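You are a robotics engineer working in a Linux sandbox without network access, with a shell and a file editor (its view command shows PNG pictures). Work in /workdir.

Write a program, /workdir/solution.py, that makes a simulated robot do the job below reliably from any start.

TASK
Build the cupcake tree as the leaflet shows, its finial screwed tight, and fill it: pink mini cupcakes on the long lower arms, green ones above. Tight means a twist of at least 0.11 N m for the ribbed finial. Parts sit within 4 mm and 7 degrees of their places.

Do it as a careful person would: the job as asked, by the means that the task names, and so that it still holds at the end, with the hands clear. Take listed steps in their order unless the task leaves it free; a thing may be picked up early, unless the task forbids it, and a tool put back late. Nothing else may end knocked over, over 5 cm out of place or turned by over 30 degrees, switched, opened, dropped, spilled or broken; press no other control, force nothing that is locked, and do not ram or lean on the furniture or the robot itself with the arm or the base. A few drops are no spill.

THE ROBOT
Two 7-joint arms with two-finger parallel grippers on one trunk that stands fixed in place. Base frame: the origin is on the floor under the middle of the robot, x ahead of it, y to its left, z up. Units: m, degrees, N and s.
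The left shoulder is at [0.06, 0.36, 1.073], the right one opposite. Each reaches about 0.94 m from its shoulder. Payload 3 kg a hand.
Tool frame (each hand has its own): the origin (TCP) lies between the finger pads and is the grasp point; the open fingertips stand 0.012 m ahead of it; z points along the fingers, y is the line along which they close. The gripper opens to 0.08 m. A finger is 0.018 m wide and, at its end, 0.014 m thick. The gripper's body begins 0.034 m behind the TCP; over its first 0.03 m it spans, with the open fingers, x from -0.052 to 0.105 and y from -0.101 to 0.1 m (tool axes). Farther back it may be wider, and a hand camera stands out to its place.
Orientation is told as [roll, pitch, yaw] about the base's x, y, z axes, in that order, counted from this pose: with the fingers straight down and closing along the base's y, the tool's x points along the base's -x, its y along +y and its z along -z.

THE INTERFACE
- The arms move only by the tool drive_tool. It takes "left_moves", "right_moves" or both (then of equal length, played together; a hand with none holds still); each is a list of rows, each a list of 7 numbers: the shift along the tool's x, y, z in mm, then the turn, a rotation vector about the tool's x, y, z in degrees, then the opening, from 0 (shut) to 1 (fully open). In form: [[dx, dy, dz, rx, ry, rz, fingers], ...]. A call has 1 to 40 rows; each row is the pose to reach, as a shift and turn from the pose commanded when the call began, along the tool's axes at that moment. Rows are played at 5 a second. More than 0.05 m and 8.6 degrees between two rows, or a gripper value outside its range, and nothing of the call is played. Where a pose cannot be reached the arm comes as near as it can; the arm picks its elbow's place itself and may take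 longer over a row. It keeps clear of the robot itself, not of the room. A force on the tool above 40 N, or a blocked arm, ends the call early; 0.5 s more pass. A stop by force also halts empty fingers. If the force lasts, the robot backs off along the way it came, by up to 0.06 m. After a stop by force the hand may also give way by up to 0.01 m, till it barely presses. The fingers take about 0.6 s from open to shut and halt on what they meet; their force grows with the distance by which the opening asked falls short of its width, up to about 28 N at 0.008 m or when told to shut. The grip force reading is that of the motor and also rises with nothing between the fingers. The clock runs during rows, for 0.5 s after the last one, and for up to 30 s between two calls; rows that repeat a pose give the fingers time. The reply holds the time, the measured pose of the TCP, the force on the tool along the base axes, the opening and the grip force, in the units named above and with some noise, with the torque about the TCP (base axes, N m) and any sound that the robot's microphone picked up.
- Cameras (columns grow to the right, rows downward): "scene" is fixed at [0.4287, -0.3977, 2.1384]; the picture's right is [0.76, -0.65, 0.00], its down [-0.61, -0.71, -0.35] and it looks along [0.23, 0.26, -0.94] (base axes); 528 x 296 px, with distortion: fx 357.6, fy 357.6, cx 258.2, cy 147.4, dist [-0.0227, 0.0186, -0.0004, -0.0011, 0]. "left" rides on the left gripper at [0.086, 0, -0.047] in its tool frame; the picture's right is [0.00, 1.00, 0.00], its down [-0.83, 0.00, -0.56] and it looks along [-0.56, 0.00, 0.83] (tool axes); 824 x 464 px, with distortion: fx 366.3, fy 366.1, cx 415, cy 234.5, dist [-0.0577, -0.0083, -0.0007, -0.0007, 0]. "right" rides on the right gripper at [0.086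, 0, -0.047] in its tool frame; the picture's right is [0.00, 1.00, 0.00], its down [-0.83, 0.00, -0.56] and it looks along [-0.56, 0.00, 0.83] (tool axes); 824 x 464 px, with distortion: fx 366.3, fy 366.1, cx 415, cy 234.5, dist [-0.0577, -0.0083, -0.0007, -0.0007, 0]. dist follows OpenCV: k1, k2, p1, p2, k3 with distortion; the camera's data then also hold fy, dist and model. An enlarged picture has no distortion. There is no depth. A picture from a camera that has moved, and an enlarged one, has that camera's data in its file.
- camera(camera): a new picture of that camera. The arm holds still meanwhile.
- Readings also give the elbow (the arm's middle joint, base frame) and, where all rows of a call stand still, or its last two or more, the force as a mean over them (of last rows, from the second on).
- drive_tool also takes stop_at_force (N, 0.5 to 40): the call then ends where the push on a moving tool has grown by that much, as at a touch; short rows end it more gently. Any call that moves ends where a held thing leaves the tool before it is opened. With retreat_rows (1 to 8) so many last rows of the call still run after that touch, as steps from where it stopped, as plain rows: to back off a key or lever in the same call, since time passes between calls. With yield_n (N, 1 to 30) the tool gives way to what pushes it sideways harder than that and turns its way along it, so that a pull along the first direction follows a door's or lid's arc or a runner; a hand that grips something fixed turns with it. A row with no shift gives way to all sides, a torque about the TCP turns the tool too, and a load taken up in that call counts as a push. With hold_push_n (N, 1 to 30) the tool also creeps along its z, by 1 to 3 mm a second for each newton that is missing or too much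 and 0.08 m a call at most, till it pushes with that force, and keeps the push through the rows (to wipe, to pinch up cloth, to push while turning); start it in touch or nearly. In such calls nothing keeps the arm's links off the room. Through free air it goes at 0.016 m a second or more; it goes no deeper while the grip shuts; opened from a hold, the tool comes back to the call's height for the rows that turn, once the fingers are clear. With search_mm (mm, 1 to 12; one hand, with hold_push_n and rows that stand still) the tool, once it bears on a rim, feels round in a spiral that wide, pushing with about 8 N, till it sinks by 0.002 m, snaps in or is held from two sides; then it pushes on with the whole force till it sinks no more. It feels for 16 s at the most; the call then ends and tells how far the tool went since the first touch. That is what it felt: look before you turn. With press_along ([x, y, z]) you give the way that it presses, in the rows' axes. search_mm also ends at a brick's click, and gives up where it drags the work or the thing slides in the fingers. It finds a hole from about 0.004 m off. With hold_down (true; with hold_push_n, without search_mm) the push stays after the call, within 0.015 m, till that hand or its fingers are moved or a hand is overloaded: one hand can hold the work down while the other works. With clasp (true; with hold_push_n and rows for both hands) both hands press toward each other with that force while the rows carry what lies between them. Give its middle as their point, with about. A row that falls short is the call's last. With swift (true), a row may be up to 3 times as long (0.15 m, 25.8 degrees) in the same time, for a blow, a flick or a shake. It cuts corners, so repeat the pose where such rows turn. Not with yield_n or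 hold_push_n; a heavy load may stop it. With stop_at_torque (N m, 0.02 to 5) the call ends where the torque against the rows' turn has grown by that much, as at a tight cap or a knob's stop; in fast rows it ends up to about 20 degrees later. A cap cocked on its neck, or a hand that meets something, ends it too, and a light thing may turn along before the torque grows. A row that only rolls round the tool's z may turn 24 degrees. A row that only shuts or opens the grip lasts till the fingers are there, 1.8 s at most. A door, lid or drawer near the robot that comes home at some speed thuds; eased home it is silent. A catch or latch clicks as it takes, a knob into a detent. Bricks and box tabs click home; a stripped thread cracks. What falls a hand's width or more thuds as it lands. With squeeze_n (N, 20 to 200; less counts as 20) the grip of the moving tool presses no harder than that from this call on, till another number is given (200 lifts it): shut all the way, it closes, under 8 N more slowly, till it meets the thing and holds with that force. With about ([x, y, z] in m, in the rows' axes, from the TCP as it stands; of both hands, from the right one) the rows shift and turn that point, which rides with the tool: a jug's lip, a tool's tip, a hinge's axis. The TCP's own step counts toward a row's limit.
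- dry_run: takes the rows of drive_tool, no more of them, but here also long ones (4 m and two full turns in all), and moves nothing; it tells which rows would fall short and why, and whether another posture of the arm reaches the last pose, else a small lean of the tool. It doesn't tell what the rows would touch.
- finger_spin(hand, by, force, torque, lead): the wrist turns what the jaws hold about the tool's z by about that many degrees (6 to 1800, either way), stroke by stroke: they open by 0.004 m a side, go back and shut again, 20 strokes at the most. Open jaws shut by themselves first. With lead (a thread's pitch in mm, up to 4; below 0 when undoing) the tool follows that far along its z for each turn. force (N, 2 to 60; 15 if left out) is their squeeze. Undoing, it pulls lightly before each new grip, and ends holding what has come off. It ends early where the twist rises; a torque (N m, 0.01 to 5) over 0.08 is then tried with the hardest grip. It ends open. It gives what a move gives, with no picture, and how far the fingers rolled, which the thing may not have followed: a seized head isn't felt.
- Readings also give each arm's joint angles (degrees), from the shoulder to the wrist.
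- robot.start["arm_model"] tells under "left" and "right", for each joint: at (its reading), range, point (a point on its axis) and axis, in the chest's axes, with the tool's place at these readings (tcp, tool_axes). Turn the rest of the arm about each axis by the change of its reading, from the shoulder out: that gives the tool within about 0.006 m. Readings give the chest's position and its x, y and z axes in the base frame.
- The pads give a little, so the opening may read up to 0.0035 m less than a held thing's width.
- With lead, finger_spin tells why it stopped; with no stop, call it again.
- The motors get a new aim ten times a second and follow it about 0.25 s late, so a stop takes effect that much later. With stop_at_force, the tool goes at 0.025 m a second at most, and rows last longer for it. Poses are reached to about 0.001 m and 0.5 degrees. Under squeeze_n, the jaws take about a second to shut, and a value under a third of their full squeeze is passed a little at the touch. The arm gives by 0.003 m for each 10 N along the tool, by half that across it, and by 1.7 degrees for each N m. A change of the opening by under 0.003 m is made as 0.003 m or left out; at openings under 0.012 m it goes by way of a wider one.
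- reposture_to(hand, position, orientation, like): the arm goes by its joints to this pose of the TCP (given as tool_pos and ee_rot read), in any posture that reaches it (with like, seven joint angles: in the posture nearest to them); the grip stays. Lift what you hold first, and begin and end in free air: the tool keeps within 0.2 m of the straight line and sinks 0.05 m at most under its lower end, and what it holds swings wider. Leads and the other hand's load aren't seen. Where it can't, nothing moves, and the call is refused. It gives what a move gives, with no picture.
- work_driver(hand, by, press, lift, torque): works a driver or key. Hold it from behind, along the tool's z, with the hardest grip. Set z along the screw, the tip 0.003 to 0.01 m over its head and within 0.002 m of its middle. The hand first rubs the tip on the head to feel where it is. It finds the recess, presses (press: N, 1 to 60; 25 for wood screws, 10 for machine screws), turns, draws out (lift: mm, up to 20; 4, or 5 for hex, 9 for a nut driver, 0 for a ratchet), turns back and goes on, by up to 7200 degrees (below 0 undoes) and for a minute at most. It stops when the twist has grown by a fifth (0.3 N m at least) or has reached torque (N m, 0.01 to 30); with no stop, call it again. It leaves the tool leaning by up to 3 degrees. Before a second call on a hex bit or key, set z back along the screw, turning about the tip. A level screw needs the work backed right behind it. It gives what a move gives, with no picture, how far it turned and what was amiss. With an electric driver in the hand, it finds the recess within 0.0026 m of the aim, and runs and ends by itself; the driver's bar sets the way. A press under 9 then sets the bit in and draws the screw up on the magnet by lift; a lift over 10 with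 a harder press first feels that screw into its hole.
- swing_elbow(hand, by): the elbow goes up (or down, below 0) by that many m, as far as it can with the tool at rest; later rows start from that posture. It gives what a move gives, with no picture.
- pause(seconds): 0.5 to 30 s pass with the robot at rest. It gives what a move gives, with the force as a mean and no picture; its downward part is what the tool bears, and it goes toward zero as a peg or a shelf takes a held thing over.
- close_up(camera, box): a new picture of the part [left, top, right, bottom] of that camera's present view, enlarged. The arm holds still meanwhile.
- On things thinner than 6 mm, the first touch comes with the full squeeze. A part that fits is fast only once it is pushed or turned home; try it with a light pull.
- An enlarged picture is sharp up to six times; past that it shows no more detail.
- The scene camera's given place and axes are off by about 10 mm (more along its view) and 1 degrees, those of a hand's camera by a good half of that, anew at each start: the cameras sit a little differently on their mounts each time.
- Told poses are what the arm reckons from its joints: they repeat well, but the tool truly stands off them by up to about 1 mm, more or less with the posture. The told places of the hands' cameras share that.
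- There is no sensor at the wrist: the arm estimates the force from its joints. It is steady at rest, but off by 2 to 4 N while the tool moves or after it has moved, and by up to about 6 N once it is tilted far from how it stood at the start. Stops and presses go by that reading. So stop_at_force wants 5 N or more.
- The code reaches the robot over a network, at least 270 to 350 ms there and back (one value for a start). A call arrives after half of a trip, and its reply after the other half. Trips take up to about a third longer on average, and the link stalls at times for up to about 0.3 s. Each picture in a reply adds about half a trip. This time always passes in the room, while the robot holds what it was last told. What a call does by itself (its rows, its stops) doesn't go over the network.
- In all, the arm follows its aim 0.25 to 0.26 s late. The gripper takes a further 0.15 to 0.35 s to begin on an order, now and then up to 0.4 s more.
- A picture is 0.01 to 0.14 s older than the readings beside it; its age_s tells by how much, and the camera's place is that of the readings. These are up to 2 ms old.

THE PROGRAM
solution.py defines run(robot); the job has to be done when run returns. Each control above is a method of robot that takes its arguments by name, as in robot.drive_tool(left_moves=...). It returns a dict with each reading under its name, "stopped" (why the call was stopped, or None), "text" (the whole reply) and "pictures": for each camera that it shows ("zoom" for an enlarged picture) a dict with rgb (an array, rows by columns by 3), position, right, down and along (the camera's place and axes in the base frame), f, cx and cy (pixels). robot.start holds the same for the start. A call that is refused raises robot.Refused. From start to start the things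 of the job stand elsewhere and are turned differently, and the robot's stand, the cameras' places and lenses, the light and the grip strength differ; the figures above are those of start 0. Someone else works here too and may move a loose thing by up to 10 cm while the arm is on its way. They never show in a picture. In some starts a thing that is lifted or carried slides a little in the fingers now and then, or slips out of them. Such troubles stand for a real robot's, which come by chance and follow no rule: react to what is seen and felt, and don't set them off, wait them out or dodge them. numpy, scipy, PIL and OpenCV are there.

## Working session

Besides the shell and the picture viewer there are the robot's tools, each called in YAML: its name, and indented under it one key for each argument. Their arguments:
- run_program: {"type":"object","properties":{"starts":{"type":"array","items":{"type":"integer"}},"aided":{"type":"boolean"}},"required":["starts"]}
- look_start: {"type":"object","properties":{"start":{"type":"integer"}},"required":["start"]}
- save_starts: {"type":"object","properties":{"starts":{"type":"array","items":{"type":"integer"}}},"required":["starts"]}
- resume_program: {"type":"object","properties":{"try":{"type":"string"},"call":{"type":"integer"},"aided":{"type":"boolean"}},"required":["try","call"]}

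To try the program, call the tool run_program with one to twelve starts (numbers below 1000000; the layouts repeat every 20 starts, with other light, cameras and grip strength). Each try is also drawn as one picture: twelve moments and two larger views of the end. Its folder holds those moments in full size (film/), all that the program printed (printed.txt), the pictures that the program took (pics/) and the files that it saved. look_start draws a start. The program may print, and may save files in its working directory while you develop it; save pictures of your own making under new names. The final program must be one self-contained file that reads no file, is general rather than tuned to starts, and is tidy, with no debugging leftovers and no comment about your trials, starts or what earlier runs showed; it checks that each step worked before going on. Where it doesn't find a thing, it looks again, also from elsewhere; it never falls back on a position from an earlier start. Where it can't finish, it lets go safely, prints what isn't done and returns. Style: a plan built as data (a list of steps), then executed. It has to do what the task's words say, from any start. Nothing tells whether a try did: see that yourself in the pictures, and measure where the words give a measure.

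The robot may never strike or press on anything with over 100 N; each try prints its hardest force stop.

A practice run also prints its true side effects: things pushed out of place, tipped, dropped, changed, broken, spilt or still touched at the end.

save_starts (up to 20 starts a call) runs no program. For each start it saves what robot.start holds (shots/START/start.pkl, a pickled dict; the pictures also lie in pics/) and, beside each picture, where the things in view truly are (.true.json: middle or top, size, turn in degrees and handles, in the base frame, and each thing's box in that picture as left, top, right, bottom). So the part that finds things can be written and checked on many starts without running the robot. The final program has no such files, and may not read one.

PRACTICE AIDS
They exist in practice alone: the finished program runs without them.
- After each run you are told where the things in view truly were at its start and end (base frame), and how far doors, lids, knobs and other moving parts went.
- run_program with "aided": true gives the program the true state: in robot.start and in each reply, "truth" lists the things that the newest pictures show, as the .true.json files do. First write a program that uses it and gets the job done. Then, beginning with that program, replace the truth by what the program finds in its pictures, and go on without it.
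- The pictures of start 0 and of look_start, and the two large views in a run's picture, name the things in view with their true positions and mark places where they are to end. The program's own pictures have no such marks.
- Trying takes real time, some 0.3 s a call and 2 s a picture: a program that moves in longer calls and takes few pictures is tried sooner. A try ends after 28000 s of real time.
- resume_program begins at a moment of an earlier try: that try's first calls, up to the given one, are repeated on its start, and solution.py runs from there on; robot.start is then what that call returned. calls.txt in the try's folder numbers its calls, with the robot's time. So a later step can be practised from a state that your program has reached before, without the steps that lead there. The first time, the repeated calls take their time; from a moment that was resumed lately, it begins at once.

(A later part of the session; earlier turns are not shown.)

```bash
cd /workdir; ls; wc -l src/*; cat dev/build.py; cat dev/ed.py
```

```text
dev
old
pics
runs
shots
solution.py
src
start0
tab.py
  332 src/a_shapes.py
  309 src/b_vision.py
  151 src/c_hand.py
  226 src/d_room.py
  377 src/e_job.py
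 1395 total
import sys,glob
src=''.join(open(f).read() for f in sorted(glob.glob('/workdir/src/?_*.py')))
a=sys.argv[1:]
if a and a[0]=='final': open('/workdir/solution.py','w').write(src); print(len(src.split('\n')),'lines'); sys.exit()
res=(a[0],int(a[1])) if len(a)>1 else None
open('/workdir/solution.py','w').write(src+'\n\nRESUME=%r; STOP=%r\n'%(res,None)+open('/workdir/dev/harness.py').read())
def sub(f,a,b):
    f='/workdir/src/'+{'a':'a_shapes.py','b':'b_vision.py','c':'c_hand.py','d':'d_room.py','e':'e_job.py'}.get(f,'../dev/'+f)
    s=open(f).read(); assert s.count(a)==1,(f,a,s.count(a)); open(f,'w').write(s.replace(a,b))
def between(f,a,b,new):
    f='/workdir/src/'+{'a':'a_shapes.py','b':'b_vision.py','c':'c_hand.py','d':'d_room.py','e':'e_job.py'}.get(f,'../dev/'+f)
    s=open(f).read(); assert s.count(a)==1,(f,a,s.count(a)); i=s.index(a); j=s.index(b,i) if b else len(s); open(f,'w').write(s[:i]+new+s[j:])
```

```bash
cd /workdir; cat src/a_shapes.py
```

```text
"""Builds the cupcake tree, screws its finial tight and fills it with cupcakes.

Parts are found by fitting their edges and colours to the pictures of the hand cameras, which are
calibrated first. Hands, grips and routes are chosen for reach and clearance. PLAN lists the steps.

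Poses are 4x4 matrices in the base frame. A hand's frame has its origin at the TCP, z from the
fingers up to the wrist, y along the jaws' travel and the camera on the side of -x.
"""
from copy import copy
from dataclasses import dataclass
from itertools import dropwhile, permutations, product
from typing import NamedTuple

import cv2
import numpy as np
from numpy.linalg import inv, norm
from scipy.optimize import least_squares
from scipy.spatial import ConvexHull, cKDTree
from scipy.spatial.transform import Rotation

MM, DEGREE = 0.001, np.pi / 180
UP = np.array([0.0, 0.0, 1.0])


class Trouble(Exception):
    """Something did not turn out as planned."""


class Missing(Trouble):
    def __init__(self, part):
        super().__init__(f"a {part.kind.name} is not where it should be")
        self.part = part


# ---------------------------------------------------------------- poses

def frame(x=0.0, y=0.0, z=0.0, yaw=0.0, pitch=0.0):
    c, s, cp, sp = (f(a * DEGREE) for a in (yaw, pitch) for f in (np.cos, np.sin))
    return np.array([[c * cp, -s, c * sp, x], [s * cp, c, s * sp, y], [-sp, 0, cp, z], [0, 0, 0, 1]])


def motion(steps):
    """The poses for rows of a shift and a rotation vector."""
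    steps = np.asarray(steps, float)
    poses = np.zeros(steps.shape[:-1] + (4, 4))
    poses[..., :3, :3] = Rotation.from_rotvec(steps[..., 3:]).as_matrix()
    poses[..., :3, 3], poses[..., 3, 3] = steps[..., :3], 1
    return poses


def step_of(pose):
    return np.r_[pose[:3, 3], Rotation.from_matrix(pose[:3, :3]).as_rotvec()]


def spread(x, y, z, roll, pitch, yaw):
    """How far a pose may be off, from mm and degrees."""
    return np.array([x * MM, y * MM, z * MM, roll * DEGREE, pitch * DEGREE, yaw * DEGREE])


def turned(pose, vectors):
    return vectors @ np.swapaxes(pose[..., :3, :3], -1, -2)


def carried(pose, points):
    return turned(pose, points) + pose[..., None, :3, 3] if np.ndim(points) > 1 else (pose @ [*points, 1])[..., :3]


def raised(poses, heights):
    lift = np.zeros_like(poses)
    lift[..., 2, 3] = 1
    return poses + np.multiply.outer(heights, lift)


def heading(poses):
    return np.arctan2(-poses[..., 0, 1], poses[..., 1, 1]) / DEGREE


def gap(pose, other):
    """How far two poses are apart; a degree counts as a millimetre."""
    return norm(step_of(inv(pose) @ other) / spread(1, 1, 1, 1, 1, 1)) * MM


def upright(pose, point=(0, 0, 0)):
    """The pose stood up straight about a point of it."""
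    return frame(*carried(pose, point), yaw=heading(pose)) @ frame(*-np.array(point))


def wrapped(angle, period=360):
    return (angle + period / 2) % period - period / 2


def unit(vectors):
    return vectors / (norm(vectors, axis=-1, keepdims=True) + 1e-12)


# ---------------------------------------------------------------- the kit (shapes are given in mm)

# An edge point is a row: place, tangent, the normals of its two faces, and when it shows.
NEVER, OUTLINE, VALLEY, RIDGE = range(4)


def ring(radius, z, count=12, x=0, phase=0):
    angles = phase * DEGREE + np.linspace(0, 2 * np.pi, count, endpoint=False)
    return np.c_[x + radius * np.cos(angles), radius * np.sin(angles), np.full(count, z)]


def hexagon(width, z):
    return ring(width / np.sqrt(3), z, 6, phase=30)


def edge_rows(places, tangents, normal, other_normal, shows):
    columns = np.broadcast_arrays(places * MM, unit(tangents), unit(normal), unit(other_normal))
    return np.c_[np.hstack(columns), np.full(len(places), shows)]


def lathe(*profile, x=0):
    """The rings of a round body from its profile of (radius, height, shows), from the top down."""
    rows = []
    for (r0, z0, _), (r, z, shows), (r1, z1, _) in zip(profile, profile[1:], profile[2:]):
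        out = ring(1, 0, int(np.clip(3 * r, 16, 72)))
        rows.append(edge_rows(r * out + (x, 0, z), np.cross(UP, out), (z0 - z) * out + (r - r0) * UP,
                              (z - z1) * out + (r1 - r) * UP, shows))
    return np.vstack(rows)


def line(start, end, normal, other_normal, shows, spacing):
    shares = np.linspace(0.15, 0.85, max(3, int(norm(end - start) / spacing)))[:, None]
    return edge_rows(start + shares * (end - start), end - start, normal, other_normal, shows)


def solid(corners, shows, spacing):
    """The edges of the convex body with these corners."""
    hull = ConvexHull(corners)
    normals = hull.equations[:, :3]
    return np.vstack([line(*hull.points[np.delete(hull.simplices[i], k)], normals[i], normals[j], shows, spacing)
                      for i, neighbours in enumerate(hull.neighbors) for k, j in enumerate(neighbours)
                      if i < j and normals[i] @ normals[j] < 0.999])


def block(xs, ys, zs):
    return np.array([(x, y, z) for x in xs for y in ys for z in zs], float)


def hole(corners):
    return np.vstack([line(a, b, UP, UP, RIDGE, 1.6) for a, b in zip(corners, np.roll(corners, 1, axis=0))])


def grips(point, yaws, pitches):
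    return np.array([frame(*np.array(point) * MM, yaw, pitch) for pitch in pitches for yaw in yaws])


@dataclass(eq=False)
class Kind:
    name: str
    edges: np.ndarray
    colours: list       # (colour, whether it is there, points); the first is the one to look for
    mark: tuple         # the point that cameras aim at
    size: float         # the radius of a close-up
    symmetry: float     # the turn after which it fits its seat again
    grips: np.ndarray   # the hand's poses in the part's frame
    opening: float      # the jaws' width before gripping
    width: float        # and while they hold it
    rest: float = 0.0   # the origin's height over the mat, in the kit
    sunk: float = 0.0   # its lowest point that shows when it stands
    hover: float = 0.055  # the lift that frees it, and from where the hand sees it
    soft: bool = False
    more_grips: np.ndarray = None  # a wider choice, for a part that has fallen or been moved
    holder: tuple = None  # the radius and height of what it stands on in the kit
    tilts: tuple = ()   # how it may be pitched when it has fallen
    certain: tuple = (0.35, 0.85)  # how well edges and colours must agree where it is searched for

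    def __post_init__(self):
        self.mark = np.array(self.mark) * MM
        self.colours = [(colour, there, np.vstack(points) * MM) for colour, there, *points in self.colours]
        _, chosen = np.unique(np.round(self.edges[:, :3] / 0.007), axis=0, return_index=True)
        self.hull = self.edges[chosen, :3]

    def upsets(self, pose):
        """Guesses and spans for a part that may have turned or tipped, with its mark about where this pose has it."""
        if not self.tilts:
            return [(pose, spread(7, 7, 1, 0.3, 0.3, self.symmetry / 2))]
        standing = frame(*carried(pose, self.mark), heading(pose))
        return [(standing @ frame(pitch=tilt) @ frame(*-self.mark), spread(8, 8, 12, 12, 10, 8)) for tilt in self.tilts]

    def gripped(self, grip):
        """The kind as the camera sees it past the fingers that hold it."""
        def shows(points):
            x, y, z = carried(inv(grip), points[:, :3]).T
            return (x < -0.009) | (z < -0.014) | (abs(y) < self.width / 2 - 0.002)

        seen = copy(self)
        seen.edges, seen.sunk = self.edges[shows(self.edges)], -np.inf
        seen.edges[:, :2] *= SQUEEZED if self.soft else 1
        seen.colours = [(colour, there, points[shows(points)]) for colour, there, points in self.colours
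                        if shows(points).any()]
        return seen


AXIS = (0, 0, NEVER)
POCKET_RADIUS, HUB_HEIGHT, CUP_FLOOR = 21, 80, 11.2
SQUEEZED = 0.96  # how wide a soft part is between the jaws

FOOT = Kind(
    "foot",
    np.vstack([lathe((0, 40, NEVER), (19, 40, RIDGE), (19, 10, VALLEY), (75, 9, OUTLINE), (75, 0, OUTLINE), AXIS),
               hole(hexagon(16.6, 40))]),
    [("brass", True, ring(14, 40)), ("pale", True, ring(48, 10, 24), ring(68, 10, 24)),
     ("pale", False, ring(86, 5, 24))],
    mark=(0, 0, 40), size=0.03, symmetry=60, grips=grips((0, 0, 30), range(0, 360, 10), (0, -8, -14)),
    opening=0.06, width=0.037)

POST = Kind(
    "post",
    np.vstack([solid(np.vstack([hexagon(16, 34), hexagon(16, 185), hexagon(10, 192)]), RIDGE, 5),
               solid(np.vstack([hexagon(16, 0), hexagon(16, 20)]), OUTLINE, 2),
               lathe((0, 34, NEVER), (14, 34, RIDGE), (14, 28, OUTLINE), (0, 28, NEVER)),
               lathe((0, 208, NEVER), (3, 208, OUTLINE), (4, 206.5, OUTLINE), (4, 192, NEVER))]),
    [("brass", True, ring(12, 33)), ("brass", False, ring(22, 30)), ("pale", True, ring(18, 25)),
     ("brass", False, block([0], [0], range(50, 150, 10)))],
    mark=(0, 0, 30), size=0.2, symmetry=60, grips=grips((0, 0, 182), range(30, 390, 60), (0, -8, -15)),
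    opening=0.036, width=0.016, rest=0.004, sunk=0.028, holder=(22, 28), certain=(0.45, 0.5))

POCKETS = [frame(yaw=yaw) @ frame(x=POCKET_RADIUS) for yaw in (0, 120, 240)]
HUB = Kind(
    "hub",
    np.vstack([lathe((0, 80, NEVER), (29, 80, RIDGE), (29, 54, NEVER), (13, 40, NEVER), (13, 0, NEVER), AXIS),
               hole(hexagon(16.6, 80))]
              + [hole(carried(pocket, ring(8.4 / np.sqrt(2), 80, 4, phase=45))) for pocket in POCKETS]),
    [("pale", True, ring(14, 80), ring(27, 80)), ("pale", False, ring(38, 80, 24))],
    mark=(0, 0, 80), size=0.036, symmetry=120, grips=grips((0, 0, 79), range(0, 360, 5), (0,)),
    opening=0.074, width=0.0565, holder=(7, 22))


def arm_kind(name, length, hold, leans, hover):
    """An arm: its origin is where the peg meets the bar, and the cup lies along x."""
    bar, peg = (solid(block((-4, end), (-4, 4), heights), OUTLINE, 2)
                for end, heights in ((length - 22, (0, 8)), (4, (-24, 0))))
    edges = np.vstack([
        lathe((0, CUP_FLOOR, NEVER), (17.5, CUP_FLOOR, VALLEY), (21.5, 20.3, RIDGE), (23.6, 20.3, RIDGE),
              (19.5, 8, NEVER), (0, 8, NEVER), x=length),
        bar[abs(bar[:, 3]) > 0.5], peg[abs(peg[:, 5]) > 0.5],
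        *(line(*block([x], (-3.8, 3.8), [z]), np.array([-1, 0, -0.2]), facing * UP, shows, 0.6)
          for x, z, facing, shows in ((length - 20.3, 8, 1, VALLEY), (-3.8, 7.8, 1, RIDGE), (-4, 0.2, 1, VALLEY),
                                      (-3.8, -23.8, -1, RIDGE)))])
    along = range(2, length - 26, 3)
    colours = [("brass", True, ring(8, 15, x=length), ring(19, 19, x=length)),
               ("brass", False, ring(31, 20, x=length, phase=15)), ("brass", False, block((-15, -19, -23), [0], [6])),
               ("brass", True, block(along, [0], [6])), ("brass", True, block(along[:4], [0], [6])),
               ("brass", False, block(along[:5], (-11, 11), [6]))]
    return Kind(name, edges, colours, mark=(length, 0, 20.3), size=0.035, symmetry=360,
                grips=np.r_[grips(hold, [0], leans), grips(hold, [180], -np.array(leans))],
                more_grips=grips(np.subtract(hold, (0, 0, 2)), (0, 180), range(-35, 36, 5)),
                opening=0.018, width=0.0072, rest=0.03, hover=hover, tilts=(8, 22, 36, 50),
                certain=(0.48, 0.85))


LONG_ARM = arm_kind("long arm", 90, (48, 0, 12.5), (0, 5), hover=0.055)
SHORT_ARM = arm_kind("short arm", 50, (13.5, 0, 14.5), (0, -10), hover=0.08)

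FINIAL = Kind(
    "finial",
    lathe((0, 36.5, NEVER), (10, 36.5, RIDGE), (14.6, 30.5, RIDGE), (14.6, 16, OUTLINE), (9, 12, NEVER),
          (9, 8, NEVER), (13, 4.3, OUTLINE), (13, 0, OUTLINE), AXIS),
    [("brass", True, ring(5, 36), ring(11, 30), ring(9, 16)), ("brass", False, ring(24, 24))],
    mark=(0, 0, 22), size=0.026, symmetry=15, grips=grips((0, 0, 27), range(0, 360, 15), (0,)),
    more_grips=grips((0, 0, 25), range(0, 360, 15), range(-30, 31, 10)), opening=0.046, width=0.028)


def cupcake_kind(colour):
    paper = solid(np.vstack([ring(22.6, 22.3, 36), ring(16.3, 0, 36)]), OUTLINE, 2)
    edges = np.vstack([lathe((0, 49, NEVER), (4, 49, NEVER), (8, 43, NEVER), (21, 23.5, VALLEY), (22.6, 23.5, NEVER),
                             (16.3, 0, OUTLINE), AXIS),
                       lathe(AXIS, (14, 39, NEVER), AXIS), paper[abs(paper[:, 5]) > 0.5]])
    colours = [(colour, True, ring(5, 42), ring(13, 31)), (colour, False, ring(26, 30))]
    return Kind(colour + " cupcake", edges, colours, mark=(0, 0, 24), size=0.032, symmetry=5,
                grips=grips((0, 0, 24.5), range(0, 360, 5), (0, 8, -8, 15)), opening=0.056, width=0.0425, soft=True,
                more_grips=grips((0, 0, 25.5), range(0, 360, 10), range(-24, 25, 8)))


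PINK, GREEN = cupcake_kind("pink"), cupcake_kind("green")


class Step(NamedTuple):
    """Parts of one kind go onto the parts that an earlier step has placed."""
    name: str
    kind: Kind
    base: str           # the earlier step
    seats: list         # the parts' poses in the frame of each base
    depth: float        # the way down from the first touch to the seat
    stop: float = 0.0   # where the hand stops on that way; from there the part slides or is screwed down
    screw: bool = False


POCKET_SEATS = [frame(yaw=yaw) @ frame(POCKET_RADIUS * MM, 0, HUB_HEIGHT * MM) for yaw in (0, 120, 240)]
PLAN = [
    Step("foot", FOOT, None, [frame()], depth=0.002),
    Step("post", POST, "foot", [frame(z=0.012)], depth=0.028),
    Step("lower hub", HUB, "post", [frame(z=0.034)], depth=0.174, stop=0.068),
    Step("long arms", LONG_ARM, "lower hub", POCKET_SEATS, depth=0.024),
    Step("upper hub", HUB, "lower hub", [frame(z=HUB_HEIGHT * MM, yaw=60)], depth=0.094),
    Step("short arms", SHORT_ARM, "upper hub", POCKET_SEATS, depth=0.024),
    Step("finial", FINIAL, "upper hub", [frame(z=HUB_HEIGHT * MM)], depth=0.014, stop=0.01, screw=True),
    Step("pink cupcakes", PINK, "long arms", [frame(0.09, 0, CUP_FLOOR * MM)], depth=0.01),
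    Step("green cupcakes", GREEN, "short arms", [frame(0.05, 0, CUP_FLOOR * MM)], depth=0.01),
]
KIT = {FOOT: 1, HUB: 2, PINK: 3, GREEN: 3, LONG_ARM: 3, SHORT_ARM: 3, POST: 1, FINIAL: 1}
THREAD_PITCH_MM, FINIAL_TORQUE = 1.25, 0.18
APPROACH = 0.012  # how far over its first touch a part is carried


def lacking(kind, parts):
    return KIT[kind] - sum(part.kind is kind for part in parts)


@dataclass(eq=False)
class Part:
    kind: Kind
    pose: np.ndarray
    seat: tuple = None   # (the step's name, the seat's number) once it is on the tree

    @property
    def mark(self):
        return carried(self.pose, self.kind.mark)

    @property
    def points(self):
        return carried(self.pose, self.kind.hull)

    def overlaps(self, other):
        return np.mean(cKDTree(other.points).query(self.points)[0] < 0.006) > 0.2
```

```bash
cd /workdir; cat src/b_vision.py
```

```text
# ---------------------------------------------------------------- pictures

# Colours as (log red/green, log blue/green), counted from white.
MAT_TINT = np.array([-0.14, 0.15])
PALETTE = [("mat", *MAT_TINT), ("pale", 0.0, 0.0), ("pale", 0.04, -0.08), ("pink", 0.39, 0.11),
           ("green", -0.19, -0.46), ("wood", 0.13, -0.26), ("wood", 0.19, -0.36), ("paper", 0.32, -0.17),
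           ("brass", 0.22, -0.62), ("brass", 0.08, -0.5), ("brass", 0.0, -0.36), ("brass", 0.4, -1.0)]
BLUR_STEP = 1.5


def tints(image):
    logs = np.log(image + 2)
    return logs[..., [0, 2]] - logs[..., [1]]


def white_of(picture):
    """The camera's colour cast, from the mat as the bluest thing in view."""
    tint = tints(cv2.blur(picture["rgb"].astype(np.float32), (7, 7))).reshape(-1, 2)
    blueness = tint[:, 1] - tint[:, 0]
    return np.median(tint[blueness > np.quantile(blueness, 0.97) - 0.1], axis=0) - MAT_TINT


def told_pose(picture):
    pose = np.eye(4)
    pose[:3, :3] = Rotation.from_matrix(np.c_[picture["right"], picture["down"], picture["along"]]).as_matrix()
    pose[:3, 3] = picture["position"]
    return pose


class Lens:
    def __init__(self, picture, pose):
        self.pose = pose
        self.size = np.array(picture["rgb"].shape[1::-1])
        self.focal = np.array([picture["f"], picture.get("fy") or picture["f"]])
        self.middle = np.array([picture["cx"], picture["cy"]])
        self.dist = np.zeros(5) if picture.get("dist") is None else np.array(picture["dist"], float)

    def project(self, points):
        local = (points - self.pose[:3, 3]) @ self.pose[:3, :3]
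        x, y = np.moveaxis(local[..., :2] / np.maximum(local[..., 2:], 0.005), -1, 0)
        k1, k2, p1, p2, k3 = self.dist
        r2 = np.minimum(x * x + y * y, 2.5)
        gain = 1 + r2 * (k1 + r2 * (k2 + r2 * k3)) + 2 * (p1 * y + p2 * x)
        return np.stack([x * gain + p2 * r2, y * gain + p1 * r2], -1) * self.focal + self.middle

    def on_plane(self, pixels, heights):
        flat = (np.asarray(pixels, float) - self.middle) / self.focal
        flat = cv2.undistortPoints(flat[:, None], np.eye(3), self.dist)[:, 0]
        rays = turned(self.pose, np.c_[flat, np.ones(len(flat))])
        return self.pose[:3, 3] + rays * ((heights - self.pose[2, 3]) / np.minimum(rays[:, 2], -0.05))[:, None]

    def inside(self, pixels, border=3):
        return ((pixels > border) & (pixels < self.size - 1 - border)).all(-1)

    def scale(self, point):
        """Pixels to the metre at that point."""
        return self.focal[0] / max(0.02, (point - self.pose[:3, 3]) @ self.pose[:3, 2])

    def apart(self, pixels, point):
        """How far beside the point the pixels' rays pass."""
        return norm(pixels - self.project(point), axis=-1) / self.scale(point)


def evolve(rate, trials, random):
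    """The best row of numbers that grows from these trials; rate takes trials and the round's number."""
    for level in range(8):
        best = trials[np.argsort(-rate(trials, level))[:40]]
        one, two, three = best[random.integers(len(best), size=(3, 400))]
        trials = np.r_[best, one + 0.6 * (two - three) + random.normal(0, 0.12 * 0.6 ** level, one.shape)]
    return best[0]


class Fit(NamedTuple):
    pose: np.ndarray
    edges: float    # the share of the edge points in view that lie on an edge of the picture
    colours: float  # how well the colours agree, from 0 to 1

    @property
    def good(self):
        return self.edges > 0.35 and self.colours > 0.5


class View(Lens):
    """A picture in which parts are searched for and measured."""

    def __init__(self, picture, fix, white):
        self.told = told_pose(picture)
        super().__init__(picture, self.told @ fix)
        self.random = np.random.default_rng(0)
        self.image = cv2.GaussianBlur(picture["rgb"].astype(np.float32), (0, 0), 1.0)
        tint = tints(self.image) - white.astype(np.float32)
        nearest = np.argmin([(tint[..., 0] - red) ** 2 + (tint[..., 1] - blue) ** 2 for _, red, blue in PALETTE], 0)
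        names = np.array([entry[0] for entry in PALETTE])
        self.masks = {name: (names == name)[nearest] for name in names}
        dx, dy = (cv2.Sobel(self.image, -1, *order) / 8 for order in ((1, 0), (0, 1)))
        tensor = np.dstack([(dx * dx - dy * dy).sum(2), 2 * (dx * dy).sum(2)])
        tensor /= (dx * dx + dy * dy).sum(2, keepdims=True) + 16
        self.tensors = [cv2.GaussianBlur(tensor, (0, 0), BLUR_STEP ** level) for level in range(8)]

    def at(self, image, pixels):
        columns, rows = np.moveaxis(np.clip(pixels + 0.5, 0, self.size - 1).astype(int), -1, 0)
        return image[rows, columns]

    def colour_scores(self, kind, poses):
        """For each of the kind's colours, the share of its points that agree."""
        scores = []
        for colour, there, points in kind.colours:
            pixels = self.project(carried(poses, points))
            scores.append(np.where(self.inside(pixels), self.at(self.masks[colour], pixels) == there, 0.6).mean(-1))
        return 0.03 + 0.97 * np.array(scores)

    def showing(self, edges, pose):
        """The edge points that the camera can see."""
        sight = carried(inv(pose), self.pose[:3, 3]) - edges[:, :3]
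        one, other = ((sight * edges[:, k:k + 3]).sum(1) > 0 for k in (6, 9))
        return edges[np.choose(edges[:, 12].astype(int), [one & ~one, one ^ other, one & other, one | other])]

    def trace(self, edges, poses):
        """Where the edge points fall in the picture, and the directions across them."""
        pixels = self.project(carried(poses, edges[:, :3]))
        along = unit(self.project(carried(poses, edges[:, :3] + 1e-4 * edges[:, 3:6])) - pixels)
        return pixels, along[..., ::-1] * (-1, 1)

    def edge_score(self, edges, poses, blur):
        pixels, across = self.trace(edges, poses)
        tensor = self.tensors[int(np.clip(np.log(blur) / np.log(BLUR_STEP), 0, len(self.tensors) - 1))]
        straight, slanted = np.moveaxis(self.at(tensor, pixels), -1, 0)
        x, y = np.moveaxis(across, -1, 0)
        strength = straight * (x * x - y * y) + 2 * slanted * x * y
        return (np.sqrt(np.maximum(strength, 0)) * self.inside(pixels)).mean(-1)

    def nearest_edges(self, pixels, across, reach):
        """The strongest edge within reach across each point, and its strength."""
        offsets = np.arange(-reach - 2, reach + 3)
        lines = pixels[:, None] + across[:, None] * offsets[:, None]
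        profile = np.mean([cv2.remap(self.image, (lines + side * across[:, None, ::-1] * (-1, 1)).astype(np.float32),
                                     None, cv2.INTER_LINEAR, borderMode=cv2.BORDER_REPLICATE)
                           for side in (-3, -1.5, 0, 1.5, 3)], axis=0)
        slope = norm(profile[:, 2:] - profile[:, :-2], axis=2) / 2
        before, here, after = slope[:, :-2], slope[:, 1:-1], slope[:, 2:]
        offsets = offsets[2:-2]
        peaks = here * (here >= before) * (here >= after)
        best = np.arange(len(pixels)), (peaks * np.exp(-2 * (offsets / reach) ** 2)).argmax(1)
        finer = 0.5 * (before - after)[best] / np.minimum((before + after - 2 * here)[best], -1e-6)
        strength = np.clip((peaks[best] - 1) / 3, 0, 1) * self.inside(pixels)
        return pixels + across * (offsets[best[1]] + np.clip(finer, -1, 1))[:, None], strength

    def locate(self, kind, guess, span, pivot=None):
        """Fits a part that lies within span of the guess, as counted in the pivot's frame."""
        pivot = guess @ frame(*kind.mark) if pivot is None else pivot
        edges = kind.edges[kind.edges[:, 2] >= kind.sunk - 1e-6]
        scale = self.scale(carried(guess, kind.mark))

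        def posed(shares):
            return pivot @ motion(shares * span) @ (inv(pivot) @ guess)

        coarse = self.showing(edges, guess)
        coarse = coarse[self.inside(self.project(carried(guess, coarse[:, :3])), -20)]
        if len(coarse) < 20:
            return Fit(guess, 0.0, 0.0)
        coarse = coarse[self.random.permutation(len(coarse))[:120]]

        def rate(trials, level):
            poses = posed(trials)
            scores = self.edge_score(coarse, poses, 0.2 * span[:3].max() * scale * 0.7 ** level)
            return scores * (0.5 + self.colour_scores(kind, poses).mean(0)) * (1 - 0.02 * (trials ** 2).sum(1))

        trials = self.random.uniform(-1, 1, (1200, 6)) * self.random.uniform(0.2, 1.2, (1200, 1))
        shares = evolve(rate, trials, self.random)
        for reach in (8, 6, 4, 3):
            visible = self.showing(edges, posed(shares))
            pixels, across = self.trace(visible, posed(shares))
            targets, strength = self.nearest_edges(pixels, across, reach)

            def misfit(trial):
                return ((self.project(carried(posed(trial), visible[:, :3])) - targets) * across).sum(1)

            def cost(trial):
                errors = misfit(trial) / (reach / 4)
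                return np.r_[strength * np.sign(errors) * np.sqrt(np.log1p(errors ** 2)), 3 * trial]

            shares = least_squares(cost, shares, max_nfev=10).x
        on_edge = strength @ (abs(misfit(shares)) < max(1.0, 0.25 * MM * scale)) / max(30, self.inside(pixels).sum())
        return Fit(posed(shares), on_edge, self.colour_scores(kind, posed(shares))[0])

    def best_fit(self, kind, attempts, pivot=None):
        """The fit for the first guess and span, unless a later one is clearly better."""
        best = self.locate(kind, *attempts[0], pivot)
        for guess, span in attempts[1:]:
            if not best.good or best.edges < 0.8:
                fit = self.locate(kind, guess, span, pivot)
                if fit.good and (not best.good or fit.edges > best.edges + 0.1):
                    best = fit
        return best

    def shows(self, part):
        """Whether the part is seen where it is thought to be."""
        fit = self.locate(part.kind, part.pose, spread(5, 5, 2, 1, 1, 5))
        return fit.good and fit.colours > 0.7 and norm(carried(fit.pose, part.kind.mark) - part.mark) < 0.005

    def without(self, parts):
        """The view with the colours of these parts blotted out."""
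        blots = np.zeros(self.image.shape[:2], np.uint8)
        for part in parts:
            outline = cv2.convexHull(np.clip(self.project(part.points), -2000, 2000).astype(np.int32))
            cv2.polylines(cv2.fillConvexPoly(blots, outline, 1), [outline], True, 1, 4)
        view = copy(self)
        view.masks = {colour: mask & (blots == 0) for colour, mask in self.masks.items()}
        return view

    def spots(self, colour, heights):
        """A random point at each height that has this colour in the picture."""
        pixels = np.argwhere(self.masks[colour])[:, ::-1]
        if not len(pixels):
            return np.zeros((0, 3))
        return self.on_plane(pixels[self.random.integers(len(pixels), size=len(heights))], heights)

    def search(self, kind, count, floor, floor_span, known=()):
        """Fits of about count parts that stand on the mat where no known part is seen."""
        colour, _, (key, *_) = kind.colours[0]
        heights = floor + kind.rest + key[2] + self.random.uniform(-floor_span, floor_span, 12000)
        places = self.without(known).spots(colour, heights)
        if not len(places):
            return []
        poses = self.scattered(places, 0) @ frame(*-key)
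        marks = self.project(carried(poses, kind.mark))
        scores = self.colour_scores(kind, poses).prod(0) * self.inside(marks, 20)
        span = spread(7, 7, min(25, floor_span / MM), 0.5, 0.5, 8 if kind.symmetry == 360 else kind.symmetry / 2)
        fits = []
        for _ in range(count + 6):
            if scores.max() < 0.01 or len(fits) > count + 1:
                break
            spot = carried(poses[scores.argmax()], kind.mark)
            scores[self.apart(marks, spot) < 0.025] = 0
            guesses = self.scattered(np.tile(spot, (2500, 1)), 0.003) @ frame(*-kind.mark)
            agreement = self.colour_scores(kind, guesses).prod(0)
            if agreement.max() > 0.2:
                fit = self.locate(kind, guesses[agreement.argmax()], span)
                fit = fit._replace(colours=self.colour_scores(kind, fit.pose).prod() ** 0.4)
                fits += [fit] if fit.edges > kind.certain[0] and fit.colours > kind.certain[1] else []
        return fits

    def scattered(self, places, scatter):
        """Upright poses about these places, turned at random."""
        steps = np.c_[places, np.zeros((len(places), 2)), self.random.uniform(-np.pi, np.pi, len(places))]
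        steps[:, :2] += self.random.normal(0, scatter, (len(places), 2))
        return motion(steps)


def take_stock(views, floor, floor_span, known):
    """The standing parts of the kit that the views show besides the known ones."""
    def trust(fit, view):
        mark = carried(fit.pose, kind.mark)
        return fit.edges * fit.colours ** 2 * view.scale(mark) / norm(view.pose[:3, 3] - mark)

    parts = list(known)
    for kind in KIT:
        sightings = [(fit, view) for view in views if lacking(kind, parts)
                     for fit in view.search(kind, lacking(kind, parts), floor, floor_span, parts)]
        for fit, view in sorted(sightings, key=lambda sighting: -trust(*sighting)):
            part = Part(kind, fit.pose)
            if lacking(kind, parts) and not any(view.apart(view.project(other.mark), part.mark) < 0.025
                                                or part.overlaps(other) for other in parts):
                parts.append(part)
    return parts[len(known):]


def find_fallen(views, kind, floor, known):
    """The part of this kind that lies askew, if the colours of all the views together show one."""
    views, random = [view.without(known) for view in views], np.random.default_rng(0)
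    span = spread(15, 15, 15, 10, 25, 90)

    def posed(trials):
        steps = trials * span
        poses = motion(steps * (1, 1, 1, 0, 0, 0))
        poses[:, :3, :3] = Rotation.from_euler("xyz", steps[:, 3:]).as_matrix()
        return poses @ frame(*-kind.mark)

    def rate(trials, _=0):
        poses = posed(trials)
        return np.mean([view.colour_scores(kind, poses).prod(0) for view in views], 0) / (1 + 0.1 * trials[:, 3] ** 2)

    places = np.vstack([view.spots(kind.colours[0][0], floor + random.uniform(0, 0.06, 2000)) for view in views])
    if not len(places):
        return []
    best = evolve(rate, np.c_[places / span[:3], random.uniform((-1, 0, -2), (1, 2.4, 2), (len(places), 3))], random)
    best = evolve(rate, best + random.uniform(-1, 1, (3000, 6)) * (1, 1, 1, 1, 1, 2), random)[None]
    return [Part(kind, pose) for pose in posed(best)[rate(best) > 0.25]]


def adjust_camera(sightings, part):
    """From the told poses of a camera and the part's poses in it: its fix, the part's pose and the misfit."""
    points = part.kind.hull[norm(part.kind.hull - part.kind.mark, axis=1) < 0.04]
    standing = upright(part.pose, part.kind.mark) @ frame(*part.kind.mark)

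    def unpack(shares):
        return (motion(shares[:6] * spread(6, 6, 6, 0.6, 0.6, 0.6)),
                standing @ motion(shares[6:] * spread(20, 20, 20, 0.5, 0.5, 20)) @ frame(*-part.kind.mark))

    def misfit(shares):
        fix, pose = unpack(shares)
        pairs = [(carried(inv(told @ fix) @ pose, points), carried(seen, points)) for told, seen in sightings]
        return np.ravel([here[:, :2] * there[:, 2:] / here[:, 2:] - there[:, :2] for here, there in pairs])

    weight = 1 / (0.1 * MM * np.sqrt(len(points)))
    shares = least_squares(lambda trial: np.r_[weight * misfit(trial), trial], np.zeros(12)).x
    return *unpack(shares), np.sqrt(np.mean(misfit(shares) ** 2))
```

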